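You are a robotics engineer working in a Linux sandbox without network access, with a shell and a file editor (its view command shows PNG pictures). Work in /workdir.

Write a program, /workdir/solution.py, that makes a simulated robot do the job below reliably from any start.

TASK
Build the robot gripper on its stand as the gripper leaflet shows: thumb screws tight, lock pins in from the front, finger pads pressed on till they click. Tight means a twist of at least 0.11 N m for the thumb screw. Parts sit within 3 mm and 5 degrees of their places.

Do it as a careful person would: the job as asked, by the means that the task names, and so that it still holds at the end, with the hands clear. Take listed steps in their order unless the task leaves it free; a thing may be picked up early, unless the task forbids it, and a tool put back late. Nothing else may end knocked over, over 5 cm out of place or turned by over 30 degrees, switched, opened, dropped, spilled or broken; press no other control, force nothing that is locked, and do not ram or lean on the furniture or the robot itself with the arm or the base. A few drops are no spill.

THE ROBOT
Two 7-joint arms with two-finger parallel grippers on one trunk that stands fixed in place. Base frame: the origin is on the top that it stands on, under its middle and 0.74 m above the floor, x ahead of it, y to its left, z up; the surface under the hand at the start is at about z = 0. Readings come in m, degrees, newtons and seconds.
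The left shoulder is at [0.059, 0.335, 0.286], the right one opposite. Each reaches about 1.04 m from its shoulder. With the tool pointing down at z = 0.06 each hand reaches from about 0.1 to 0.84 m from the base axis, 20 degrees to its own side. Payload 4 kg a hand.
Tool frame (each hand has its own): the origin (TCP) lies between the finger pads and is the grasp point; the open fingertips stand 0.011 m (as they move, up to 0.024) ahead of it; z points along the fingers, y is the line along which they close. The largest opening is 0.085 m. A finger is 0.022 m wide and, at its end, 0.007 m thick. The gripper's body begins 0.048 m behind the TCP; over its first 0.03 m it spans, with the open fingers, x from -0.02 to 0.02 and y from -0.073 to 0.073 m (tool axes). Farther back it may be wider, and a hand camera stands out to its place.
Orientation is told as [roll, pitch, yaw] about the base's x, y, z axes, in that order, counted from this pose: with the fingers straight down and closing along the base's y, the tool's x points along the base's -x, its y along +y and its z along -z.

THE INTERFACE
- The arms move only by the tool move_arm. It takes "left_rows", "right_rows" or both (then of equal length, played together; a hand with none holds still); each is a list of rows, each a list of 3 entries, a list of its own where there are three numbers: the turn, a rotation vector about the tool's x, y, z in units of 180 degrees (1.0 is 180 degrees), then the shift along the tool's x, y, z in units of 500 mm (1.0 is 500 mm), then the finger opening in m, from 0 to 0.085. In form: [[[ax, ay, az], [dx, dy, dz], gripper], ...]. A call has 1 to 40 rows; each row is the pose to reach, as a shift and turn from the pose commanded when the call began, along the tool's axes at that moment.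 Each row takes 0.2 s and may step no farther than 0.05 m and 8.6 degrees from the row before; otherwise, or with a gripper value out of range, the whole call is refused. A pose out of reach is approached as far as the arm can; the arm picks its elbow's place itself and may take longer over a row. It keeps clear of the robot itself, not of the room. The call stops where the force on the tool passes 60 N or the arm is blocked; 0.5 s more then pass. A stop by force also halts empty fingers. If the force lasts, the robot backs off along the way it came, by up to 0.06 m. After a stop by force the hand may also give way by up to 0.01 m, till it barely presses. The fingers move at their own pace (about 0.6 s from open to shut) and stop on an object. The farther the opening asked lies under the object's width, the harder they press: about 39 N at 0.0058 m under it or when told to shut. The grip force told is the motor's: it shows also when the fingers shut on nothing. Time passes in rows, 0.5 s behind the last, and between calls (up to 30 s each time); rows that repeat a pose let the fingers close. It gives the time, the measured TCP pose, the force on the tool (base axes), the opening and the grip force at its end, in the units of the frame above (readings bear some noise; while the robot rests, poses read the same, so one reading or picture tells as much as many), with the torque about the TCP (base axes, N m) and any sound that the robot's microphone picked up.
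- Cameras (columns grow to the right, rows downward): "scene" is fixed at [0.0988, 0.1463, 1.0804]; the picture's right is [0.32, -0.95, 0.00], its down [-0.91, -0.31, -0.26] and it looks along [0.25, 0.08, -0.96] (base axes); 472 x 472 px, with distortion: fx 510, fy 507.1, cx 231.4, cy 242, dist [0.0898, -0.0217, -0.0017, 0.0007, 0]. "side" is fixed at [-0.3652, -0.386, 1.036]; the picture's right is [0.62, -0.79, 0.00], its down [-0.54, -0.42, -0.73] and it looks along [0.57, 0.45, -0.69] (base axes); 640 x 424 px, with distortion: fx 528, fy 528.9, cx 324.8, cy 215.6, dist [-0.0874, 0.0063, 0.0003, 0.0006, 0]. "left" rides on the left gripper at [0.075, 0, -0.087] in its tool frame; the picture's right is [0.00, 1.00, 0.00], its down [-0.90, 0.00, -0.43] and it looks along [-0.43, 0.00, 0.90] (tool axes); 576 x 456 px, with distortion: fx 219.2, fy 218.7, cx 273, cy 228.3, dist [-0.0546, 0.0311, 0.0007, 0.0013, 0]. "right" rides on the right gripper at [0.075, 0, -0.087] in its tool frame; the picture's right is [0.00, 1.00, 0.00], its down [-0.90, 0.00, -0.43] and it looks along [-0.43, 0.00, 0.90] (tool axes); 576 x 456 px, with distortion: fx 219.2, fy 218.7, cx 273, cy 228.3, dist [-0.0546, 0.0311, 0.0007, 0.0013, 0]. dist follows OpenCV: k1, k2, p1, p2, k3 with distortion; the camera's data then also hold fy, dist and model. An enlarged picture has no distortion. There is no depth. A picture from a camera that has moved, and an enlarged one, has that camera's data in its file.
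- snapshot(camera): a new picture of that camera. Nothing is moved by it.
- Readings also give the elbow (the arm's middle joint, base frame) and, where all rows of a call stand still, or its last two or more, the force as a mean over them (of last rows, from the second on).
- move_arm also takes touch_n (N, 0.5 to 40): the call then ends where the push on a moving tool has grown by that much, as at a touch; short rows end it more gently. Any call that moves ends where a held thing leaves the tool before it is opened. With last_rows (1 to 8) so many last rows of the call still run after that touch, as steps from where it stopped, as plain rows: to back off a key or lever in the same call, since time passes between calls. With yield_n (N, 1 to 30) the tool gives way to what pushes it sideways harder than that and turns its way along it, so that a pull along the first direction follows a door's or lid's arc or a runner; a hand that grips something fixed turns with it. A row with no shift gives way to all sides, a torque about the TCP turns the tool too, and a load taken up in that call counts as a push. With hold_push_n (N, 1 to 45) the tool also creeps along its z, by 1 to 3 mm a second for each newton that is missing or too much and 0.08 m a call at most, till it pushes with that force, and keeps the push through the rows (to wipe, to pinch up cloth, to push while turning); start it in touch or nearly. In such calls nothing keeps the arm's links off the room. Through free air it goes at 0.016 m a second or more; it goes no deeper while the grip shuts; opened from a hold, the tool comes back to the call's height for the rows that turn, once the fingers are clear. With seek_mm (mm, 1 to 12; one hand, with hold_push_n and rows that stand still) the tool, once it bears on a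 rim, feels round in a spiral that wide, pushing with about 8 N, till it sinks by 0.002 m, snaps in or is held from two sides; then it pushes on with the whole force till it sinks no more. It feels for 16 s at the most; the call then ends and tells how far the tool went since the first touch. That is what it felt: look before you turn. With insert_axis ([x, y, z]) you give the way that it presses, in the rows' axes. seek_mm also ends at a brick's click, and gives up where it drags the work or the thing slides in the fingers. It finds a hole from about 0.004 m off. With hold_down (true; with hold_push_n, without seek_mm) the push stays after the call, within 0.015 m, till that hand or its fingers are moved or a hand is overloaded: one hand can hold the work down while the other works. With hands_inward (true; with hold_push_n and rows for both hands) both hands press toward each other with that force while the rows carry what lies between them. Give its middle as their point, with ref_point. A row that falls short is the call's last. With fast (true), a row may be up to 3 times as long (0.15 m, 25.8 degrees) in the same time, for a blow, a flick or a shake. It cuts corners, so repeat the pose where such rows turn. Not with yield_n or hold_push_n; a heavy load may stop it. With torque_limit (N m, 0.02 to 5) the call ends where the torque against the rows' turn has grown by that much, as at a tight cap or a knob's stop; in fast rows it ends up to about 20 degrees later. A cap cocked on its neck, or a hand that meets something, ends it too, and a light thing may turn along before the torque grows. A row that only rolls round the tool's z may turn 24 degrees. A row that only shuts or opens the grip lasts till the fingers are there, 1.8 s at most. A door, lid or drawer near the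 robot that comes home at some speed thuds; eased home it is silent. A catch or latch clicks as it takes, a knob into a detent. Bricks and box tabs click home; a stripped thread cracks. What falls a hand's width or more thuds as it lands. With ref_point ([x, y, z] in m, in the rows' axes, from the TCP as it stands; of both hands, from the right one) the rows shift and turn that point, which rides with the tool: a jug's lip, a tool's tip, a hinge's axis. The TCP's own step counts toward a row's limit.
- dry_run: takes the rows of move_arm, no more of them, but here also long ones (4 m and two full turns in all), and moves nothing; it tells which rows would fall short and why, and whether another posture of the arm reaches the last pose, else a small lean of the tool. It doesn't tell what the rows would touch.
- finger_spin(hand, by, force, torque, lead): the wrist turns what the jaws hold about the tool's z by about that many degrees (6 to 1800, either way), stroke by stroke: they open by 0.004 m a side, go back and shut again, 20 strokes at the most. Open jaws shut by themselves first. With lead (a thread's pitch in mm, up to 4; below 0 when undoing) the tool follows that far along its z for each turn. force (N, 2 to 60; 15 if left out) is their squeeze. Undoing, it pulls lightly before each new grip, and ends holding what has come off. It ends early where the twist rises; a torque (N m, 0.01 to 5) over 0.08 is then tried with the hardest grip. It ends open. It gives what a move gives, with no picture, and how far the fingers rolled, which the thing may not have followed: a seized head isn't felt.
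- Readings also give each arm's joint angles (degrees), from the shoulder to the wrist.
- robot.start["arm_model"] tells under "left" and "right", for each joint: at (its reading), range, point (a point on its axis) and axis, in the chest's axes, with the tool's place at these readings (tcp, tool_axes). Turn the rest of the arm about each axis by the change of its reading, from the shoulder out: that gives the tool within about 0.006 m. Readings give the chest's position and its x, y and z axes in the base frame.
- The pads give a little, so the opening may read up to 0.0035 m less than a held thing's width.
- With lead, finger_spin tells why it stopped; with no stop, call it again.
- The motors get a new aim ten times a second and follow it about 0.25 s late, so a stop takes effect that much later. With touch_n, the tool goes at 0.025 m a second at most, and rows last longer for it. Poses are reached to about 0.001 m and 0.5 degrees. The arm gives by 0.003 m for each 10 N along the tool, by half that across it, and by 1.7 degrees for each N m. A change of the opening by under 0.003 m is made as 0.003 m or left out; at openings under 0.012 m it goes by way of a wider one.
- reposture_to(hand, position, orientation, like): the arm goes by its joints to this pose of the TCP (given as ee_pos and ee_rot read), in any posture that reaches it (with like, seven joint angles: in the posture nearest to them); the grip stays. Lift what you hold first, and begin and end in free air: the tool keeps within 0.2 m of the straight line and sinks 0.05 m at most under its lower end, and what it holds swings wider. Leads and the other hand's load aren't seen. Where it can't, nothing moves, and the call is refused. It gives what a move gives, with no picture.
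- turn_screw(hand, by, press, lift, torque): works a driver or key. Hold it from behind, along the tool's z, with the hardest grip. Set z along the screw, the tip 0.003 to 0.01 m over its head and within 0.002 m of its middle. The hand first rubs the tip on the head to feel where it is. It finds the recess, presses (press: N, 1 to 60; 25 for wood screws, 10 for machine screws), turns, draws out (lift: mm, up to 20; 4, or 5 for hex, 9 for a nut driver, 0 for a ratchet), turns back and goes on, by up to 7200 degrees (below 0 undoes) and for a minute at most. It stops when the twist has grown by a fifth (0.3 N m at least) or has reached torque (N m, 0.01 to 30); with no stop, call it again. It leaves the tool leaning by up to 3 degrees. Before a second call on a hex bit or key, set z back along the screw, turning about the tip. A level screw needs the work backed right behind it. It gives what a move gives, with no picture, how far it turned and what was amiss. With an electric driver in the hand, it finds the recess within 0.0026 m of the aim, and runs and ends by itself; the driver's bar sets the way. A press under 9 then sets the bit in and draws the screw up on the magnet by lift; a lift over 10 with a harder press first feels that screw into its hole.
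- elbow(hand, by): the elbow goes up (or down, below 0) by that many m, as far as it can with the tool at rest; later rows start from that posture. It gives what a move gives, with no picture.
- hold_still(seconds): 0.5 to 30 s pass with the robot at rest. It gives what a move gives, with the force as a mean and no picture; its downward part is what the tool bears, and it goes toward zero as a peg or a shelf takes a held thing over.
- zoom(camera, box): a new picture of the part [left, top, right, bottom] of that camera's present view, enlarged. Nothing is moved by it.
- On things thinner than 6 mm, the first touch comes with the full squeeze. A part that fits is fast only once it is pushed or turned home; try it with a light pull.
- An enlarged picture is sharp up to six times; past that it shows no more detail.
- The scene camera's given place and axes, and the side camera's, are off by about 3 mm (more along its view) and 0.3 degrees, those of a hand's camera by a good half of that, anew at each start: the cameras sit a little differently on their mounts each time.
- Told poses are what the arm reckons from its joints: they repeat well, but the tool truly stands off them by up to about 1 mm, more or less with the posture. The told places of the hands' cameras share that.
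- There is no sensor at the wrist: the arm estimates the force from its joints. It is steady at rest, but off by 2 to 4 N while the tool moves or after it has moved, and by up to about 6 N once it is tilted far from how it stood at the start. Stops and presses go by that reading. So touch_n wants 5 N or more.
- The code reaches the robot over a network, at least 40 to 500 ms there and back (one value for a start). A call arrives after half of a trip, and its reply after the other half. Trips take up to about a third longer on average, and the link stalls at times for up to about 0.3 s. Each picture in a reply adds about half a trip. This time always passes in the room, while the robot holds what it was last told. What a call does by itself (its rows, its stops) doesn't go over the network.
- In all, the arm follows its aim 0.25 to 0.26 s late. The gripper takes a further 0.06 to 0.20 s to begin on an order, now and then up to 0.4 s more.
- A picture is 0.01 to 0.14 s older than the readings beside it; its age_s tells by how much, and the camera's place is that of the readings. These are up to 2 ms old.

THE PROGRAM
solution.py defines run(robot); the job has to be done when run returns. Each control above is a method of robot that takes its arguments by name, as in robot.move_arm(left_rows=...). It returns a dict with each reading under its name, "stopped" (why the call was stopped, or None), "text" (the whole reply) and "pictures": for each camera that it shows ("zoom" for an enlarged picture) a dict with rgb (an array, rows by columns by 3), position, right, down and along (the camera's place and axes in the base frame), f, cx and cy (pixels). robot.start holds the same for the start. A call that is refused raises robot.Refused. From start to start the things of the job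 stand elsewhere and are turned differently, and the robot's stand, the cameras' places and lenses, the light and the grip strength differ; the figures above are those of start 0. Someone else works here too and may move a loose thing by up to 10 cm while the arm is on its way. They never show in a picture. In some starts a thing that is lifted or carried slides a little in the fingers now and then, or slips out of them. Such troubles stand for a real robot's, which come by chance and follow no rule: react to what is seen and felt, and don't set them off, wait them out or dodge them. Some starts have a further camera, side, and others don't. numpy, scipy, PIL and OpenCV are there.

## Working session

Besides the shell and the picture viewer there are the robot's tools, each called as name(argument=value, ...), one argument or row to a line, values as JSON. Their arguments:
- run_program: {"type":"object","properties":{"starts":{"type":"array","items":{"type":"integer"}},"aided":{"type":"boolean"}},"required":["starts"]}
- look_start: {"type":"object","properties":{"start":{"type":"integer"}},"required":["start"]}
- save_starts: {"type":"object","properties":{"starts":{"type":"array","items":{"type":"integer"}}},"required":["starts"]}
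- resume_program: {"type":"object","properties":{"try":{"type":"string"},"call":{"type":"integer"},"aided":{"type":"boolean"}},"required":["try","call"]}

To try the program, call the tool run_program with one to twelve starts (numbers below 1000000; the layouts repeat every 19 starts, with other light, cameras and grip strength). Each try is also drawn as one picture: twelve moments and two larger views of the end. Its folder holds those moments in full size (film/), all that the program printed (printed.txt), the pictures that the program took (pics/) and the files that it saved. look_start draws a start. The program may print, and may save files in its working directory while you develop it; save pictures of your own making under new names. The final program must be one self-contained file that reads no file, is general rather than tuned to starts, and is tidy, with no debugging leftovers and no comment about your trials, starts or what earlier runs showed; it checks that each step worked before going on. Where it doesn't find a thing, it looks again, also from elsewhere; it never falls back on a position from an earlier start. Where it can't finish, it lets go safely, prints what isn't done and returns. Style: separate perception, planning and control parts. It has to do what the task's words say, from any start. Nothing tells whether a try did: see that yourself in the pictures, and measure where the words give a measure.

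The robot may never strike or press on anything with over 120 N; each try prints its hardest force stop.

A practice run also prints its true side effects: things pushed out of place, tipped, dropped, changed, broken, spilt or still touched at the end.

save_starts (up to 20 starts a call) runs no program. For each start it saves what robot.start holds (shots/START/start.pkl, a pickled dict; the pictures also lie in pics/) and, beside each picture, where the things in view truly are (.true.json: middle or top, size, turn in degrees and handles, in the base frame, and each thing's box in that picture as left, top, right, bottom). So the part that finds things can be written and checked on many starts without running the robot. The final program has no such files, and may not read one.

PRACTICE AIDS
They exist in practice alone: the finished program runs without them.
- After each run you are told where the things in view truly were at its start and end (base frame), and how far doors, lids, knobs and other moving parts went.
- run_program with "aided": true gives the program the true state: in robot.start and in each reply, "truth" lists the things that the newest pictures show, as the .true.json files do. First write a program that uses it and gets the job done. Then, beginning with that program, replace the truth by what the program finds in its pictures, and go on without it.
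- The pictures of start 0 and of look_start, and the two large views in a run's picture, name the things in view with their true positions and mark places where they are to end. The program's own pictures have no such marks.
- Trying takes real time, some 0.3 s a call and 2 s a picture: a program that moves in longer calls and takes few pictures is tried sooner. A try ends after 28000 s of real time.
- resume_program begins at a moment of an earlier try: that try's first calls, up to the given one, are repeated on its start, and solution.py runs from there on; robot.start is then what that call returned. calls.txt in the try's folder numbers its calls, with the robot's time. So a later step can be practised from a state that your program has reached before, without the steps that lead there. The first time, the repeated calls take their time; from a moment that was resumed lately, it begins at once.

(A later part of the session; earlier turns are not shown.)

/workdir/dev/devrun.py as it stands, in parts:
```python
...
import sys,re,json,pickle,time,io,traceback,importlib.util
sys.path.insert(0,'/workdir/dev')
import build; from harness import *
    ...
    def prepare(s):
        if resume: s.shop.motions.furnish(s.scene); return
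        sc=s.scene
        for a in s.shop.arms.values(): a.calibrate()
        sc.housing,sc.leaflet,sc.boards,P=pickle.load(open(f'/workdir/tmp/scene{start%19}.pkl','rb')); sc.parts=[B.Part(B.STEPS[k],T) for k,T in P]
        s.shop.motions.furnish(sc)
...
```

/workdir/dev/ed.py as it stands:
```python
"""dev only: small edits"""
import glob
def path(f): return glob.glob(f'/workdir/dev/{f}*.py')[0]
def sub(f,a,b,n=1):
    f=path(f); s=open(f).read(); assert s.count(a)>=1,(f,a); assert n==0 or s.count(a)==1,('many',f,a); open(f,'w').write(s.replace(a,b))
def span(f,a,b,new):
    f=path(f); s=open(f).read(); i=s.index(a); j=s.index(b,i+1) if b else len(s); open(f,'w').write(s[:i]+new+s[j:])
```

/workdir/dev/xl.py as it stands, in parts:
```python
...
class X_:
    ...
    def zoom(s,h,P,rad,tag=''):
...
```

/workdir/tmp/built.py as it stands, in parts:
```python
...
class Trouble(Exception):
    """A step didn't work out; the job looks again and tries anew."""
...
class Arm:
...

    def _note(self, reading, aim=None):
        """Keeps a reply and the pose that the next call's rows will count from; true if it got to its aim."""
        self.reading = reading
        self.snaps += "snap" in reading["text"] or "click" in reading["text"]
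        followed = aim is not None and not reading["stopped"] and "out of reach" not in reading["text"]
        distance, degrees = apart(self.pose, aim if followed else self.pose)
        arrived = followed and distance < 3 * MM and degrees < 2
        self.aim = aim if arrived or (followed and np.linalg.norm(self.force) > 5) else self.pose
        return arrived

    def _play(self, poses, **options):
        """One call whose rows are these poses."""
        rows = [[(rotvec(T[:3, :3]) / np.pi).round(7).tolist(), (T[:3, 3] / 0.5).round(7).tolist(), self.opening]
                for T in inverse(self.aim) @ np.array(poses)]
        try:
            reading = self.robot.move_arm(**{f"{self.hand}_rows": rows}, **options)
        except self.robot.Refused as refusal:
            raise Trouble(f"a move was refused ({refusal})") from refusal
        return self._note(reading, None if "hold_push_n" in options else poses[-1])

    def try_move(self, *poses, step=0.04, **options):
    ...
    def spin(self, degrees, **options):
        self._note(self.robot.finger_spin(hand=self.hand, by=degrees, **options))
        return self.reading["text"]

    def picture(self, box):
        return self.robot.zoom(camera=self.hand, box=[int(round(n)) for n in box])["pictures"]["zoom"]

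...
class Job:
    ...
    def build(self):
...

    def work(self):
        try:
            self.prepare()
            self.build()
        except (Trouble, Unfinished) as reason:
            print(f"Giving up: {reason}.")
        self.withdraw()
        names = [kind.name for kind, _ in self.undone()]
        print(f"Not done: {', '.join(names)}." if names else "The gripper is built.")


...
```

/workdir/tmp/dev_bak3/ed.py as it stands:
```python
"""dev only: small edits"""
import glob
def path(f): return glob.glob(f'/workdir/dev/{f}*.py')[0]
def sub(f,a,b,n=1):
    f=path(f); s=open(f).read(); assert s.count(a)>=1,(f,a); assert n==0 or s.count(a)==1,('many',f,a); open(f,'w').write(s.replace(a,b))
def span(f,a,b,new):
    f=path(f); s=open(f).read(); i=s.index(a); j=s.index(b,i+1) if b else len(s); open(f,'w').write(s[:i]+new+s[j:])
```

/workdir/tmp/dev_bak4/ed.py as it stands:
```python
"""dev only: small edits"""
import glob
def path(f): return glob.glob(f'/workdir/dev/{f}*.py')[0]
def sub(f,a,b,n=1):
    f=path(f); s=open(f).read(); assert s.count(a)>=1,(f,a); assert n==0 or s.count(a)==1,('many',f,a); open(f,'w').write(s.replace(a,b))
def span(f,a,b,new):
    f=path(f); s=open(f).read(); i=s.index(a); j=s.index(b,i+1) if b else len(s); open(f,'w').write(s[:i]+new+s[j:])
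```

```bash
cd /workdir; cat dev/m21_search.py dev/m32_motion.py
```

```text
from m20_view import *
# ---8<---
class Overhead:
    """What pictures from one eye show, redrawn as if it looked straight down at the bench.

    Its maps tell, cell by cell, how strong an edge of each slant is, and which paints may be there.
    """

    SLANTS, TILE, UNKNOWN = 8, 16, 55

    def __init__(self, views, cell):
        self.views, self.eye, self.cell = views, views[0].eye, cell
        spans = [np.clip(view.on_level(block((0, view.size[0]), (0, view.size[1]), 0)[:, :2])[:, :2],
                         self.eye[:2] - 0.6, self.eye[:2] + 0.6) for view in views]
        self.low = np.vstack(spans).min(0) - 2 * self.TILE * cell
        self.size = np.ceil((np.vstack(spans).max(0) - self.low) / cell).astype(int) + 2 * self.TILE
        self.maps = np.zeros((self.SLANTS + len(PAINTS), *self.size), np.uint8)
        self.known = np.zeros(self.size, bool)
        for view, span in zip(views, spans):
            first, last = ((np.array([span.min(0), span.max(0)]) - self.low) / cell).astype(int)
            self._draw(view, first, last - first + 1)
        edges = self.maps[:self.SLANTS].astype(np.float32)
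        wide = np.array([cv2.dilate(e, np.ones((3, 3))) for e in edges])
        self.maps[:self.SLANTS] = 40 + np.maximum(edges, 0.6 * wide) - 0.35 * np.roll(wide, self.SLANTS // 2, 0)
        self.known &= ~self._covered(views[0].blockers)

    def _draw(self, view, first, cells):
        pixel = np.linalg.norm(view.on_level(view.size / 2) - self.eye) / view.f
        fine = max(1, round(self.cell / pixel))
        start = np.r_[self.low + (first - 0.5 + 0.5 / fine) * self.cell, 0] - self.eye
        lens = np.array([[view.f, 0, view.centre[0]], [0, view.f, view.centre[1]], [0, 0, 1]])
        H = lens @ view.camera[:3, :3].T @ np.c_[Y * self.cell / fine, X * self.cell / fine, start]

        def level(image, how, border=cv2.BORDER_CONSTANT):
            return cv2.warpPerspective(image, H, tuple(int(n) for n in cells[::-1] * fine),
                                       flags=how | cv2.WARP_INVERSE_MAP, borderMode=border)

        def pooled(image):
            return cv2.dilate(image, np.ones((fine, fine)), anchor=(0, 0))[::fine, ::fine]

        inside = level(np.ones(view.size[::-1], np.uint8), cv2.INTER_NEAREST)
        tone = level(view.tone, cv2.INTER_LINEAR, cv2.BORDER_REPLICATE).astype(np.float32) / view.grain
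        slopes = [cv2.Sobel(tone, -1, dx, 1 - dx, scale=1 / 8) for dx in (0, 1)]
        crisp = [g - 0.6 * cv2.blur(g, (9, 9)) for g in slopes]
        xx, yy, xy, cx, cy = (np.einsum("ijc,ijc->ij", a, b) for a, b in
                              (slopes[:1] * 2, slopes[1:] * 2, slopes, crisp[:1] * 2, crisp[1:] * 2))
        slant = np.arctan2(2 * xy, xx - yy)
        rows, columns = np.indices(slant.shape, np.float32)
        across = np.sin(slant / 2), np.cos(slant / 2)
        crest = np.all([xx + yy >= cv2.remap(xx + yy, columns + s * across[0], rows + s * across[1],
                                             cv2.INTER_LINEAR) for s in (-1, 1)], 0)
        strength = 100 * saturate(0.75 * np.sqrt(np.minimum(xx + yy, cx + cy))) * crest * inside
        paints = level(view.paints, cv2.INTER_NEAREST)
        part = np.s_[first[0]:first[0] + cells[0], first[1]:first[1] + cells[1]]
        for n, layer in enumerate(self.maps):
            new = (strength * np.maximum(np.cos(slant - np.float32(2 * np.pi * n / self.SLANTS)), 0) ** 2
                   if n < self.SLANTS else ((paints >> (n - self.SLANTS)) & 1) * np.uint8(100))
            layer[part] = np.maximum(layer[part], pooled(new))
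        self.known[part] |= pooled(inside) > 0

    def cells(self, points):
        """Where on the maps points appear."""
        drop = np.maximum(self.eye[2] - points[..., 2:], 0.01)
        return (self.eye[:2] - self.low + (points[..., :2] - self.eye[:2]) * self.eye[2] / drop) / self.cell

    def _covered(self, things):
        mask = np.zeros(self.size, np.uint8)
        for shape, T in things:
            for solid in shape.solids:
                corners = np.clip(self.cells(place(T, solid.corners)), -5000, 5000)
                cv2.fillConvexPoly(mask, cv2.convexHull(corners[:, ::-1].round().astype(np.int32)), 1)
        return cv2.dilate(mask, np.ones((3, 3))) > 0

    def without(self, things):
        """A copy in which the given (shape, pose) pairs, and all that isn't seen, say nothing."""
        other = copy.copy(self)
        other.known = self.known & ~self._covered(things)
        other.maps = np.where(other.known, self.maps, np.uint8(self.UNKNOWN))
        return other

    def sees(self, point):
        i, j = np.clip(self.cells(point).round(), 0, self.size - 1).astype(int)
        return self.known[i, j]

    def _marks(self, shape, poses):
        """For each pose, the map and the cell that each of the shape's marks falls on."""
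        R, t = poses[:, :3, :3], poses[:, None, :3, 3]
        marks = shape.marks(unit((self.eye - t) @ R - shape.middle)[:, 0])
        points = marks[..., :3] @ R.swapaxes(1, 2) + t
        along, ray = marks[..., 3:6] @ R.swapaxes(1, 2), points - self.eye
        tangent = along[..., :2] - ray[..., :2] * along[..., 2:] / ray[..., 2:]
        slant = np.round(np.arctan2(tangent[..., 0], -tangent[..., 1]) / np.pi * self.SLANTS) % self.SLANTS
        return np.where(marks[..., 6] < 0, slant, self.SLANTS + marks[..., 6]).astype(int), self.cells(points)

    @staticmethod
    def _score(values):
        edges = values[:, :Shape.EDGE_MARKS].sum(1, np.uint16) / np.float32(100 * Shape.EDGE_MARKS) - 0.4
        paint = values[:, Shape.EDGE_MARKS:].sum(1, np.uint16) / np.float32(100 * Shape.PAINT_MARKS)
        return edges * np.minimum(paint + 0.1, 1)

    def rate(self, shape, poses):
        """How well the shape matches at each pose."""
        layers, cells = self._marks(shape, poses)
        cells = np.clip(cells.round(), 0, self.size - 1).astype(int)
        return self._score(self.maps[layers, cells[..., 0], cells[..., 1]])

    def _promising(self, shape, area):
        """The middles of the tiles that have edges and the shape's paint about them."""
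        paints = np.bincount(shape.skin[:, 6].astype(int), minlength=len(PAINTS)) * ([0.2] + [1] * (len(PAINTS) - 1))
        painted = (self.maps[self.SLANTS + np.argmax(paints)] == 100).astype(np.uint8)
        busy = (self.maps[:self.SLANTS].max(0) > 115) & (cv2.dilate(painted, np.ones((3, 3))) > 0)
        span = int(self.TILE + 1.2 * shape.radius / self.cell)
        count = cv2.boxFilter(busy.astype(np.float32), -1, (span, span), normalize=False)
        tiles = np.argwhere(count[self.TILE // 2::self.TILE, self.TILE // 2::self.TILE]
                            > 1.5 * shape.radius / self.cell) * self.TILE + self.TILE // 2
        return [(tile, spot) for tile, spot in zip(tiles, self.low + tiles * self.cell)
                if np.all(np.abs(spot - area[0]) < area[1] + self.TILE * self.cell)]

    def scan(self, shape, stances, area):
        """Slides the shape, in each of the given poses about the origin, over an area (middle, half size).

        Gives (score, pose) for the best match in each tile.
        """
        windows = np.lib.stride_tricks.sliding_window_view(self.maps, (self.TILE, self.TILE), (1, 2))
        middle = np.mean([place(T, shape.middle) for T in stances], 0)
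        shrink, found = 1 - middle[2] / self.eye[2], []
        for tile, spot in self._promising(shape, (self.eye[:2] + (area[0] - self.eye[:2]) / shrink, area[1] / shrink)):
            poses = stances.copy()
            poses[:, :2, 3] += self.eye[:2] + (spot - self.eye[:2]) * shrink - middle[:2]
            layers, cells = self._marks(shape, poses)
            cells = np.clip(cells.round() - self.TILE // 2, 0, self.size - self.TILE).astype(int)
            scores = self._score(windows[layers, cells[..., 0], cells[..., 1]])
            n, i, j = np.unravel_index(np.argmax(scores), scores.shape)
            slide = (np.array([i, j]) - self.TILE // 2) * self.cell * shrink
            found.append((float(scores[n, i, j]), shifted(poses[n], np.r_[slide, 0])))
        return found


def shake(shape, T, overheads, rise, tilt):
    """Improves a match of the first overhead by the others: its height, then its whole pose."""
    middle, random = place(T, shape.middle), np.random.default_rng(0)
    ray = (overheads[0].eye - middle) / (overheads[0].eye - middle)[2]

    def rated(changes):
        poses = np.tile(np.eye(4), (len(changes), 1, 1))
        spins = Rotation.from_rotvec(changes[:, 3:]).as_matrix()
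        poses[:, :3, :3] = spins @ T[:3, :3]
        poses[:, :3, 3] = middle + spins @ (T[:3, 3] - middle) + changes[:, :3] @ np.array([X, Y, ray])
        return np.mean([o.rate(shape, poses) for o in overheads], 0) - 0.5 * np.abs(changes[:, 2]), poses

    changes = np.outer(np.arange(*rise, 2) * MM, np.eye(6)[2])
    best = changes[np.argmax(rated(changes)[0])]
    cell = overheads[0].cell
    height = 2 * cell * (len(changes) > 1)
    spread = np.diag(np.r_[cell, cell, height, np.radians([tilt, tilt]), 1.5 * cell / shape.radius] ** 2)
    for _ in range(6):
        changes = np.vstack([best, random.multivariate_normal(best, spread, 160)])
        scores, poses = rated(changes)
        elite = changes[np.argsort(-scores)[:16]]
        spread = 0.3 * spread + 0.7 * (elite - best).T @ (elite - best) / len(elite)
        best = elite.mean(0)
    scores, poses = rated(best[None])
    return scores[0], poses[0]


def views_of(shape, T, overheads, most=4):
    """The pictures that show most of a shape."""
    corners = place(T, shape.skin[::8, :3])
    shares = [(view.shows(corners).mean(), view) for o in overheads for view in o.views]
    return [view for share, view in sorted(shares, key=lambda pair: -pair[0])[:most] if share > 0.2]


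def overlap(shape, T, other_shape, other):
    """The share of a shape's surface that lies within another's bodies."""
    return other_shape.filled(place(inverse(other) @ T, shape.skin[:, :3]), 0.5 * MM).mean()


def search(shape, stances, overheads, area, count, others=(), rise=(0, 0.1), tilt=0.01, good=0.5):
    """Looks for up to count things of a shape; stances are groups of poses about the origin.

    rise (mm, from and to) and tilt (degrees) tell how much higher and how much more tilted they may be.
    """
    overheads = [o.without(others) for o in overheads]
    leads = sorted(((score, n, o, T) for o in overheads for n, group in enumerate(stances)
                    for score, T in o.scan(shape, group, area)), key=lambda lead: -lead[0])
    shaken, tried = [], []
    for score, n, first, T in leads:
        middle = place(T, shape.middle)
        if len(shaken) >= 3 * count + 2 * len(stances) + 3 or score < 0.22:
            break
        if sum(m == n and np.linalg.norm(middle - spot) < 0.5 * shape.radius for m, spot in tried) < 2:
            tried.append((n, middle))
            seeing = [first] + [o for o in overheads if o is not first and o.sees(middle)][:3]
            shaken.append(shake(shape, T, seeing, rise, tilt))
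    found = []
    for score, T in sorted(shaken, key=lambda pair: -pair[0]):
        views = views_of(shape, T, overheads, 4 if shape.radius < 0.1 else 6)
        if views and (score > 0.85 * max(s for s, _ in shaken) or sum(s.score > good for s in distinct(shape, found)) < count):
            found.append(fit(shape, T, views, (4, 4, rise[1] / 8, tilt, tilt, 6), None, others, overheads[0].cell))
    return distinct(shape, found)[:count]


def distinct(shape, sightings):
    """The best sightings that don't claim the same place."""
    kept = []
    for s in sorted(sightings, key=lambda s: -s.score):
        if all(overlap(shape, s.pose, shape, k.pose) < 0.12 and
               np.linalg.norm(place(s.pose, shape.middle) - place(k.pose, shape.middle)) > 0.3 * shape.radius
               for k in kept):
            kept.append(s)
    return kept


def stances_of(kind, ups, cell, level):
    """For each up direction, the kind's poses at all the yaws that a search has to try."""
    groups = []
    for up in ups:
        turns = kind.turns if abs(up[2]) > 0.999 else 1
        steps = max(1, round(max(36, 2.6 * kind.shape.radius / cell) / turns)) if turns < 24 else 1
        base = kind.lying(up, at=(0, 0, level))
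        groups.append(np.array([pose(rotation=turn(Z, 360 * n / steps / turns)) @ base for n in range(steps)]))
    return groups


def fixture_stances(z, yaws):
    """Poses of an upright thing whose front faces the robot, give or take some yaws."""
    return [np.array([pose((0, 0, z), turn(Z, yaw - 90)) for yaw in yaws])]
from m31_room import *
# ---8<---
CRUISE = 0.22
NOMINAL_MOUNT = pose((0.075, 0, -0.0874), turn(Z, 90) @ turn(X, -25.5))
NO_LOAD = np.zeros((0, 3))


class Motions:
    """Plans how the arms get about in a room; while one works, the other waits high up."""

    WAITING = np.array([0.0, -20, 0, 60, 0, 75, 0])
    LINK, ENOUGH = 0.05, 0.01

    def __init__(self, start):
        chest = pose(start["chest position"], np.array(start["chest axes"]).T)
        self.arms = {hand: Kinematics(start["arm_model"][hand], chest) for hand in HANDS}
        self.stand = robot_stand([arm.shoulder for arm in self.arms.values()])
        self.waiting = {hand: self.links(other_hand(hand), self.WAITING)[0] for hand in HANDS}
        self.furnish(Scene(self.stand))

    def furnish(self, scene, without=()):
        """Takes in what stands in the room; until the leaflet is found, the arms keep off where it may be."""
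        things = scene.things(without)
        if scene.housing is not None:
            about = pose(scene.housing[:3, 3] * [1, 1, 0])
            things += [(SURROUNDINGS, about)] + [(LEAFLET_ZONE, about)] * (scene.leaflet is None)
        self.relief = Relief(things, (0.35, 0.1), 1.15, 5 * MM, (0, 10, 20, 30, 45, 60, 70, 85))

    def links(self, hand, postures):
        """Points along the middle of an arm, from above its shoulder to its fingers."""
        joints, _, tools = self.arms[hand].forward(postures)
        knots = np.concatenate([joints[:, [1, 3, 5]], tools[:, None, :3, 3]], 1)
        stops = np.r_[0.5:1:0.125, 1:2:0.125, 2:3.01:0.125]
        return np.einsum("sk,nkc->nsc", np.maximum(0, 1 - np.abs(stops[:, None] - np.arange(4))), knots)

    def arm_gap(self, hand, postures):
        """How clear each posture keeps the arm of the room, of the other arm and of the space behind."""
        links = self.links(hand, postures)
        other = np.linalg.norm(links[:, :, None] - self.waiting[hand], axis=-1).min((1, 2)) - 0.15
        return np.min([self.relief.gap(links[:, :-4]).min(1) - self.LINK, other, links[..., 0].min(1) + 0.22], 0)

    def hand_gap(self, tools, opening, load=NO_LOAD):
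        points = np.vstack([hand_points(round(opening / MM), True)[0], load])
        return self.relief.gap(carried(tools, points)).min(1)

    def allows(self, hand, posture, T, opening, load):
        """Whether a hand can go from a posture to a pose close by and be clear there."""
        q, reached = self.arms[hand].track([posture], T[None], 5)
        return reached[0] and self.arms[hand].margin(q)[0] > 2 and min(
            self.arm_gap(hand, q)[0], self.hand_gap(T[None], opening, load)[0] - 0.005) >= 0

    def strain(self, hand, tools):
        """A quick guess at the cost of the arm's posture for each pose of the tool."""
        arm = self.arms[hand]
        margin = arm.margin(wrap(arm.elbow_up(tools)))
        return np.where(margin < 4, np.inf, self._posture_cost(margin)).min(1, initial=np.inf)

    @staticmethod
    def _posture_cost(margin):
        return np.abs(Kinematics.SWIVELS) / 60 + np.maximum(0, 20 - margin) / 8

    def route(self, hand, poses):
        """The best posture in which to begin a run through poses, and its cost (None: there is none)."""
        arm = self.arms[hand]
        first, reached = (values[0] for values in arm.postures(poses[:1]))
        q, margin, gap = first, arm.margin(first), self.arm_gap(hand, first)
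        for T in poses[1:]:
            if not (reached & (margin > 4)).any():
                return None
            q, fine = arm.track(q, np.tile(T, (len(q), 1, 1)), 4)
            reached, margin = reached & fine, np.minimum(margin, arm.margin(q))
            gap = np.minimum(gap, self.arm_gap(hand, q))
        cost = self._posture_cost(margin) + np.maximum(0, 0.03 - gap) / 0.02
        cost[~reached | (margin < 4) | (gap < self.ENOUGH - 1e-6)] = np.inf
        best = np.argmin(cost)
        return (first[best], cost[best]) if cost[best] < np.inf else None

    def _raised(self, hand, q, height):
        arm = self.arms[hand]
        for _ in range(3):
            lifted, reached = arm.track([q], shifted(arm.forward(q)[2][0], Z * height / 3)[None], 4)
            q = lifted[0] if reached[0] and arm.margin(lifted)[0] > 0 else q
        return q

    @staticmethod
    def sweep(a, b):
        return np.linspace(a, b, 2 + int(np.abs(b - a).max() / 4))

    def _stages(self, hand, a, b):
        """The way between two postures, cut into stretches in which the tool goes nearly straight."""
        path = self.arms[hand].forward(self.sweep(a, b))[2][:, :3, 3]
        straight = np.linspace(path[0], path[-1], len(path))
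        if np.linalg.norm(path - straight, axis=1).max() < 0.14 and path[:, 2].min() > straight[:, 2].min() - 0.03:
            return [b]
        return self._stages(hand, a, (a + b) / 2) + self._stages(hand, (a + b) / 2, b)

    def _usual_ways(self, hand, start, end):
        yield [start, end]
        for height in (0.12, 0.3):
            up, over, down = (self._raised(hand, q, height) for q in (start, (start + end) / 2, end))
            yield from ([start, *stops, end] for stops in ([over], [up], [down], [up, down]))
        middle = np.r_[self.WAITING[:6], (start[6] + end[6]) / 2]
        yield from ([start, middle, end], [start, up, middle, down, end])

    def _detour(self, hand, start, end, clear):
        """A clear way between two postures, found by growing a tree at random from each (None: none is found)."""
        rng, trees = np.random.default_rng(0), ([[start]], [[end]])
        for n in range(2000):
            way, onward = (tree[rng.integers(len(tree))] for tree in (trees[n % 2], trees[1 - n % 2]))
            q = way[-1] + rng.normal(0, 12, 7)
            if self.arms[hand].margin(q) > 2 and clear([way[-1], q]):
                trees[n % 2].append([*way, q])
                if clear([q, onward[-1]]):
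                    return [*way, q, *onward[::-1]][::-1 if n % 2 else 1]
        return None

    def transit(self, hand, start, end, opening, load=NO_LOAD):
        """Postures that lead from one posture to another, clear of everything."""
        def gap(way):
            postures = np.vstack([self.sweep(a, b) for a, b in itertools.pairwise(way)])
            tools = self.arms[hand].forward(postures)[2]
            return np.minimum(self.arm_gap(hand, postures), self.hand_gap(tools, opening, load) - 0.01).min()

        at_ends = min(gap([start, start]), gap([end, end]))
        for wanted in (0.02, 0.01, 0.0):
            def clear(way):
                return gap(way) >= min(wanted, at_ends) - 1e-6

            way = next(filter(clear, self._usual_ways(hand, start, end)), None)
            if way is None and wanted < 0.02:
                way = self._detour(hand, start, end, clear)
            if way:
                return [q for a, b in itertools.pairwise(way) for q in self._stages(hand, a, b)]
        raise Trouble("no clear way for the arm")

    def reach(self, postures, tools):
        """The hand, pose and posture that suit best for coming down to any one of some poses."""
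        routes = [(hand, T, self.route(hand, [cruising(T), T])) for hand in postures for T in tools]
        rated = [(route[1] + np.abs(route[0] - postures[hand]).max() / 60, hand, T, route[0])
                 for hand, T, route in routes if route]
        if not rated:
            raise Trouble("no arm reaches there")
        return min(rated, key=lambda option: option[0])[1:]

    def viewpoint(self, postures, point, sight, distance):
        """A hand, pose and posture from which its camera sees a point along a line of sight.

        postures holds the present posture of each hand that may do it.
        """
        sight, options = unit(sight), []
        level = Rotation.align_vectors([sight], [TOOL_DOWN @ turn(Y, -8) @ Z])[0].as_matrix() @ TOOL_DOWN
        for roll in range(0, 360, 30):
            R = turn(sight, roll) @ level
            T = pose(point - distance * sight - R @ NOMINAL_MOUNT[:3, 3], R)
            if self.hand_gap(T[None], 0.085)[0] >= 0.03:
                options += [(hand, T, self.route(hand, [T])) for hand in postures]
        rated = [(route[1] + np.abs(route[0] - postures[hand]).max() / 60 + angle(T[:3, 2], -Z) / 20,
                  hand, T, route[0]) for hand, T, route in options if route]
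        return min(rated, key=lambda option: option[0])[1:] if rated else None

    def station(self, hands, spot, yaw):
        """A hand, pose and posture from which its camera overlooks the bench about a spot."""
        for height, flip, hand in itertools.product((0.45, 0.39), (0, 180), hands):
            R = turn(Z, yaw + flip) @ TOOL_DOWN
            T = pose(np.r_[spot, height] + 0.055 * R[:, 0] - R @ NOMINAL_MOUNT[:3, 3], R)
            route = self.route(hand, [T]) if self.hand_gap(T[None], 0.085)[0] >= 0.02 else None
            if route:
                return hand, T, route[0]
        return None


def cruising(T):
    return shifted(T, Z * max(0.0, CRUISE - T[2, 3]))


def other_hand(hand):
    return HANDS[1 - HANDS.index(hand)]
```

```bash
cd /workdir; python - <<'E'
import sys; sys.path.insert(0,'/workdir/dev')
from ed import *
sub('m40','''        try:
            reading = self.robot.move_arm(**{f"{self.hand}_rows": rows}, **options)
        except self.robot.Refused as refusal:
            raise Trouble(f"a move was refused ({refusal})") from refusal
''','''        reading = self._call(self.robot.move_arm, **{f"{self.hand}_rows": rows}, **options)
''')
sub('m40','''    def _note(self, reading, aim=None):''','''    def _call(self, control, **arguments):
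        try:
            return control(**arguments)
        except self.robot.Refused as refusal:
            raise Trouble(f"a call was refused ({refusal})") from refusal

    def _note(self, reading, aim=None):''')
sub('m40','''self._note(self.robot.finger_spin(hand=self.hand, by=degrees, **options))''','''self._note(self._call(self.robot.finger_spin, hand=self.hand, by=degrees, **options))''')
sub('m40','''self.robot.zoom(camera=self.hand, box=[int(round(n)) for n in box])["pictures"]["zoom"]''','''self._call(self.robot.zoom, camera=self.hand, box=[int(round(n)) for n in box])["pictures"]["zoom"]''')
sub('m50','''    def work(self):
        try:
            self.prepare()
            self.build()
        except (Trouble, Unfinished) as reason:
            print(f"Giving up: {reason}.")
''','''    def work(self):
        """Does the job; whatever ends it, the hands let go and withdraw, and what is left undone is told."""
        try:
            self.prepare()
            self.build()
        except Exception as reason:
            print(f"Giving up: {reason} ({type(reason).__name__}).")
''')
E
cat dev/devrun.py | head -150; dev/sol "cached=False"
```

```text
"""dev only: runs the built program with logging, overlays, cached scenes and saved states"""
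import os; os.environ['OPENBLAS_NUM_THREADS']='1'
import sys,re,json,pickle,time,io,traceback,importlib.util
sys.path.insert(0,'/workdir/dev')
import build; from harness import *
def load(name='built.py'):
    src=build.build(); spec=importlib.util.spec_from_loader('built',None); B=importlib.util.module_from_spec(spec)
    open(name,'w').write(src); sys.modules['built']=B; exec(compile(src,os.path.abspath(name),'exec'),B.__dict__); return B
def named(B): return {id(v):k for k,v in B.__dict__.items() if isinstance(v,(B.Kind,B.Shape))}
def save(B,job,robot,path):
    names=named(B)
    class P(pickle.Pickler):
        def persistent_id(s,o):
            if o is robot: return 'robot'
            if isinstance(o,(B.Relief,B.Site,B.Hold)): return 'none'
            if isinstance(o,dict) and 'pictures' in o and o['pictures']: return ('reading',{k:v for k,v in o.items() if k not in('pictures','truth')})
            return names.get(id(o))
    with open(path,'wb') as f: P(f).dump(job)
def restore(B,robot,path):
    class U(pickle.Unpickler):
        def persistent_load(s,p): return p[1] if isinstance(p,tuple) else robot if p=='robot' else None if p=='none' else getattr(B,p)
    return U(open(path,'rb')).load()
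def fmt(x):
    if isinstance(x,np.ndarray) and x.shape==(4,4):
        from scipy.spatial.transform import Rotation
        return '<'+' '.join(f'{v*1000:.2f}' for v in x[:3,3])+' | '+' '.join(f'{v:.1f}' for v in Rotation.from_matrix(x[:3,:3]).as_rotvec(degrees=True))+'>'
    if isinstance(x,(float,np.floating)): return f'{x:.4g}'
    return str(x)
def dumper(B,robot):
    import cv2
    names=named(B); os.makedirs('dump',exist_ok=True); count=[0]
    class P(pickle.Pickler):
        def persistent_id(s,o):
            if isinstance(o,B.View): return ('view',o.n)
            if isinstance(o,B.Shape) and id(o) not in names and hasattr(o,'tenths'): return ('hand',o.tenths)
            return names.get(id(o))
    hs=B._hand_shape
    def hand(t): s=hs(t); s.tenths=t; return s
    B._hand_shape=hand
    def dump(tag,views,data):
        for v in views:
            if not os.path.exists(f'dump/view{v.n}.pkl'):
                with open(f'dump/view{v.n}.pkl','wb') as f: P(f).dump((cv2.imencode('.png',v.rgb)[1],v.f,v.centre,v.camera,v.blockers))
        count[0]+=1
        with open(f'dump/{views[-1].n:04d}_{count[0]:04d}_{tag}.pkl','wb') as f: P(f).dump(data)
    return dump
def undump(B,path):
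    import cv2
    d=os.path.dirname(path)
    class U(pickle.Unpickler):
        def persistent_load(s,p):
            if not isinstance(p,tuple): return getattr(B,p)
            if p[0]=='hand': return B._hand_shape(p[1])
            png,f,c,cam,bl=U(open(f'{d}/view{p[1]}.pkl','rb')).load(); rgb=cv2.imdecode(png,1)
            v=B.View({'rgb':rgb,'f':f,'cx':c[0],'cy':c[1]},cam,bl); v.rgb=rgb; v.n=p[1]; return v
    return U(open(path,'rb')).load()
def instrument(B,robot,overlays=True):
    dump=dumper(B,robot) if overlays else lambda *a:None
    import cv2
    B.note=lambda *w: robot.say('  *',*map(fmt,w))
    init=B.View.__init__
    def vinit(s,picture,*a,**k): init(s,picture,*a,**k); s.n=robot.n; s.rgb=picture['rgb'] if overlays else None
    B.View.__init__=vinit
    os.makedirs('ov',exist_ok=True)
    def overlay(shape,T,views,tag):
        if not overlays: return
        v=views[-1]; im=v.rgb[...,::-1].copy(); eye=B.place(B.inverse(T),v.eye); p,a,w=shape.outline(eye,shape.edges_facing(eye)); P=B.place(T,p); P=P[v.open_to(P)]
        for q in v.project(P)[0]: cv2.circle(im,(int(q[0]*16),int(q[1]*16)),13,(255,0,255),-1,cv2.LINE_AA,4)
        cv2.putText(im,f'{v.n} {tag}',(4,16),0,0.55,(0,255,255),1,cv2.LINE_AA); cv2.imwrite(f'ov/{v.n:04d}_{tag.split()[0]}.jpg',im)
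    m=B.Scene.measure
    def measure(s,shape,T,views,*a,**k):
        f=m(s,shape,T,views,*a,**k); name=next((x.name for x in B.STEPS if x.shape is shape),'housing').split()[-1]
        robot.say(f'  . {name} n={len(views)} e={f.edges:.2f} p={f.paint:.2f} s={f.seen:.2f} by',fmt(B.inverse(T)@f.pose)); overlay(shape,f.pose,views,f'{name} {f.score:.2f}')
        dump(name,views,dict(shape=shape,T=T,views=views,args=a[:1],found=f.pose,others=[(x,P) for x,P in s.near(B.place(T,shape.middle),shape.radius+0.08,a[1] if len(a)>1 else ()) if P is not T])); return f
    B.Scene.measure=measure
    ch=B.Handling.check_hold
    def check_hold(s,*a,**k):
        before,old=s.hold,s.held; pic=s._picture; got=[]
        s._picture=lambda: (got.append(pic()),got[-1])[1]
        try: ch(s,*a,**k)
        finally: del s._picture
        d=B.apart(s.held,old); h=got[-1]
        if not s.seen or d[0]>1e-9: robot.say('  . held',None if not s.seen else fmt(s.held@B.inverse(old))+(' True' if d[0]>0.001 or d[1]>2 else ''))
        overlay(s.kind.shape,h.tool@s.held,[h.view],'held')
        dump('held_'+s.kind.name.split()[-1],[before.view,h.view],dict(kind=s.kind,before=before,hold=h,expected=old,result=s.held,seen=s.seen))
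    B.Handling.check_hold=check_hold
    mf=B.Scene.misfit
    def misfit(s,part,number,views):
        r=mf(s,part,number,views); name=part.kind.name.split()[-1]
        for v in views: overlay(part.kind.shape,part.pose,[v],f'misfit {name}')
        dump('misfit_'+name,views,dict(kind=part.kind,number=number,views=views,scene=s,part=part)); return r
    B.Scene.misfit=misfit
    B.print=lambda *a: (print(*[re.sub(r'; the commanded pose.*?one','',x) for x in a]),robot.say('!!',*a))
    pl=B.Transfers.plan
    def plan(s,part,*a,**k):
        t=time.process_time(); r=pl(s,part,*a,**k); v,w=r[:2]
        robot.say(f'== plan {part.kind.name} {v.hand} w={v.width*1000:.1f} tilt {B.angle(v.tool[:3,2],-B.Z):.0f}>{B.angle(w.tool[:3,2],-B.Z):.0f} to={'bench' if r[2] is None else 'seat' if r[2].push else 'holder'} grip',fmt(v.grip),f'{time.process_time()-t:.1f}s'); return r
    B.Transfers.plan=plan
def run(robot,cached=True,until=None,overlays=True,resume=None):
    B=load(); start=int(re.search(r'start(\d+)',os.getcwd()).group(1)); t0=time.process_time()
    first=int(re.search(r'state_(\d+)',resume).group(1)) if resume else 0
    robot=Proxy(robot,first); instrument(B,robot,overlays)
    job=restore(B,robot,resume) if resume else B.Job(robot)
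    if not hasattr(job.scene,'refuted'): job.scene.refuted=[]
    if resume:
        job.handling=None
        for a in job.shop.arms.values(): a.snaps=0
    class Enough(BaseException): pass
    fp=B.Job.fit_part
    def fit_part(s,kind,number,*a,**k):
        if until and (kind.name,number)==until: raise Enough
        save(B,s,robot,f'state_{robot.n}.pkl'); robot.say(f'==== {kind.name} {number} (state_{robot.n}) cpu {time.process_time()-t0:.0f}')
        return fp(s,kind,number,*a,**k)
    B.Job.fit_part=fit_part
    def prepare(s):
        if resume: s.shop.motions.furnish(s.scene); return
        sc=s.scene
        for a in s.shop.arms.values(): a.calibrate()
        sc.housing,sc.leaflet,sc.boards,P=pickle.load(open(f'/workdir/tmp/scene{start%19}.pkl','rb')); sc.parts=[B.Part(B.STEPS[k],T) for k,T in P]
        s.shop.motions.furnish(sc)
    if cached or resume: B.Job.prepare=prepare
    try:
        if hasattr(job,'work'): job.work()
        else: job.prepare(); job.build()
    except Enough: pass
    except Exception: print(traceback.format_exc()[-900:]); robot.say(traceback.format_exc())
    print(f'calls {robot.n} cpu {time.process_time()-t0:.0f}')
```

run_program(
  starts=[58,60],
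)

```text
start 58: the program ran to its end; ended at 3183 s after 1394 calls; force stops 0; side effects: none; picture: runs/036_start58/film.png
truly, at the start (base frame, m): jaw rack middle [0.146, 0.577, 0.018], turned -97.0 degrees; gripper finger middle [0.36, 0.69, 0.042], turned -90.0 degrees; lock pin middle [0.236, 0.674, 0.026], turned -90.0 degrees; jaw sensor middle [0.292, 0.513, 0.033], turned -90.0 degrees; jaw rack middle [0.2, 0.332, 0.018], turned 111.0 degrees; gripper finger middle [0.288, 0.209, 0.042], turned -111.0 degrees; lock pin middle [0.156, 0.196, 0.026], turned -93.0 degrees; jaw sensor middle [0.202, 0.032, 0.033], turned -93.0 degrees; jaw pinion middle [0.493, 0.63, 0.012], turned 163.0 degrees; gripper cover middle [0.269, 0.079, 0.019], turned -93.0 degrees; wrist camera middle [0.18, 0.39, 0.01], turned 34.0 degrees; finger pad middle [0.226, 0.525, 0.019], turned -90.0 degrees; thumb screw middle [0.292, 0.565, 0.027], turned 90.0 degrees; finger pad middle [0.137, 0.048, 0.019], turned -93.0 degrees; thumb screw middle [0.205, 0.084, 0.027], turned 87.0 degrees; left parts board middle [0.288, 0.595, 0.018], turned -90.0 degrees
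truly, at the end (base frame, m): jaw rack middle [0.315, 0.353, 0.076], turned 90.0 degrees; gripper finger middle [0.309, 0.388, 0.109], turned -90.0 degrees; lock pin middle [0.301, 0.326, 0.085], turned -90.0 degrees; jaw sensor middle [0.275, 0.422, 0.069], turned -90.0 degrees; jaw rack middle [0.302, 0.367, 0.076], turned -90.0 degrees; gripper finger middle [0.308, 0.332, 0.109], turned 90.0 degrees; lock pin middle [0.302, 0.394, 0.085], turned -92.0 degrees; jaw sensor middle [0.275, 0.298, 0.069], turned 90.0 degrees; jaw pinion middle [0.308, 0.36, 0.07], turned 64.0 degrees; gripper cover middle [0.308, 0.36, 0.073], turned 90.0 degrees; wrist camera middle [0.137, 0.119, 0.027], turned -93.0 degrees; finger pad middle [0.309, 0.378, 0.136], turned 90.0 degrees; thumb screw middle [0.308, 0.424, 0.081], turned -114.0 degrees; finger pad middle [0.308, 0.342, 0.136], turned 90.0 degrees; thumb screw middle [0.308, 0.296, 0.081], turned 77.0 degrees
Trying again: the left hand was stopped on its way out (stopped in row 4 (left hand): the held thing left the tool).
Looking again: the finger has slipped out of the fingers.
Trying again: the right arm was stopped on its way (stopped (right hand): the held thing left the tool).
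Looking again: the sensor has slipped out of the fingers.
Looking again: the sensor didn't stay where it was laid.
Looking again: the wrist camera can't be gripped as it seems to lie.
Looking again: the wrist camera can't be gripped as it seems to lie.
Looking again: the wrist camera can't be gripped as it seems to lie.
Looking again: the wrist camera can't be gripped as it seems to lie.
Giving up: no wrist camera is found (Unfinished).
Not done: wrist camera.
calls 1394 cpu 955

start 60: the program ran to its end; ended at 1496 s after 745 calls; force stops 0; side effects: none; picture: runs/036_start60/film.png
truly, at the start (base frame, m): jaw rack middle [0.078, 0.204, 0.018], turned 153.0 degrees; gripper finger middle [0.44, 0.338, 0.042], turned -57.0 degrees; lock pin middle [0.308, 0.348, 0.026], turned -86.0 degrees; jaw sensor middle [0.374, 0.191, 0.033], turned -86.0 degrees; jaw rack middle [0.253, 0.075, 0.018], turned -151.0 degrees; gripper finger middle [0.425, -0.044, 0.042], turned -81.0 degrees; lock pin middle [0.305, -0.078, 0.026], turned -81.0 degrees; jaw sensor middle [0.386, -0.229, 0.033], turned -81.0 degrees; jaw pinion middle [0.569, 0.441, 0.012], turned -174.0 degrees; gripper cover middle [0.441, -0.169, 0.019], turned -81.0 degrees; wrist camera middle [0.472, 0.128, 0.01], turned -175.0 degrees; finger pad middle [0.308, 0.198, 0.019], turned -86.0 degrees; thumb screw middle [0.371, 0.242, 0.027], turned 94.0 degrees; finger pad middle [0.319, -0.227, 0.019], turned -81.0 degrees; thumb screw middle [0.378, -0.177, 0.027], turned 99.0 degrees; left parts board middle [0.365, 0.272, 0.018], turned -86.0 degrees
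truly, at the end (base frame, m): jaw rack middle [0.365, 0.053, 0.076], turned 90.0 degrees; gripper finger middle [0.358, 0.032, 0.109], turned 90.0 degrees; lock pin middle [0.352, 0.026, 0.085], turned -90.0 degrees; jaw sensor middle [0.325, 0.122, 0.069], turned 90.0 degrees; jaw rack middle [0.351, 0.069, 0.076], turned -90.0 degrees; gripper finger middle [0.358, 0.09, 0.109], turned -90.0 degrees; lock pin middle [0.351, 0.096, 0.085], turned -91.0 degrees; jaw sensor middle [0.325, -0.002, 0.069], turned 90.0 degrees; jaw pinion middle [0.358, 0.06, 0.07], turned 90.0 degrees; gripper cover middle [0.358, 0.06, 0.073], turned -90.0 degrees; wrist camera middle [0.32, 0.06, 0.063], turned -90.0 degrees; finger pad middle [0.358, 0.081, 0.137], turned 90.0 degrees; thumb screw middle [0.358, 0.124, 0.081], turned -40.0 degrees; finger pad middle [0.358, 0.042, 0.136], turned -90.0 degrees; thumb screw middle [0.358, -0.004, 0.081], turned 135.0 degrees
The gripper is built.
calls 745 cpu 163
```

```bash
cd /workdir; W=190 dev/lg 036_start58 "==== wrist camera" | head -70; ls runs/036_start58/*.pkl
```

```text
==== wrist camera 0 (state_892) cpu 174
== plan wrist camera right w=43.7 tilt 16>15 to=bench grip <0.00 20.16 16.40 | 80.2 80.2 -61.5> 4.0s
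== plan wrist camera right w=43.7 tilt 30>60 to=holder grip <0.00 17.05 20.84 | 90.7 -90.7 52.4> 1.9s
#939 reposture_to REFUSED it found no way there; nothing moved {'position': [0.155, 0.117, 0.22], 'orientation': [-0.011, 60.003, -3.366], 'like': [39.457, 50.203, -19.341, 78.61, -34.262, 8
  * touch -9.929e-05 <-0.01 0.13 -0.10 | -0.1 -0.1 -0.1>
  * end -9.929e-05 <-0.01 0.13 -0.10 | -0.1 -0.1 -0.1>
!! Looking again: the wrist camera can't be gripped as it seems to lie.
  * board 0.9439 <-0.94 -1.07 0.00 | 0.0 0.0 0.1> (np.float64(0.0013552060118232113), np.float64(0.07349778176109109))
  * found wrist camera 0.8402 <137.84 118.38 24.96 | -5.4 -4.6 86.6>
!! Looking again: the wrist camera can't be gripped as it seems to lie.
  * board 0.9545 <1.20 0.26 -0.01 | -0.0 -0.0 -0.0> (np.float64(0.0012924365724697171), np.float64(0.04246714837290567))
  * found wrist camera 0.8531 <137.39 118.16 23.94 | 3.0 -3.8 -93.2>
!! Looking again: the wrist camera can't be gripped as it seems to lie.
  * board 0.955 <-0.17 -0.05 0.02 | -0.0 0.0 0.0> (np.float64(0.00023682375849801772), np.float64(0.03166701814945486))
  * found wrist camera 0.8583 <137.42 118.22 23.94 | 3.0 -3.9 -93.2>
!! Looking again: the wrist camera can't be gripped as it seems to lie.
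  * board 0.9547 <0.06 -0.31 -0.02 | -0.0 -0.0 0.0> (np.float64(0.0002917012974479138), np.float64(0.009246376657142662))
!! Giving up: no wrist camera is found (Unfinished).
!! Not done: wrist camera.
runs/036_start58/state_136.pkl
runs/036_start58/state_198.pkl
runs/036_start58/state_240.pkl
runs/036_start58/state_300.pkl
runs/036_start58/state_360.pkl
runs/036_start58/state_463.pkl
runs/036_start58/state_532.pkl
runs/036_start58/state_56.pkl
runs/036_start58/state_579.pkl
runs/036_start58/state_651.pkl
runs/036_start58/state_692.pkl
runs/036_start58/state_735.pkl
runs/036_start58/state_774.pkl
runs/036_start58/state_892.pkl
runs/036_start58/state_95.pkl
```

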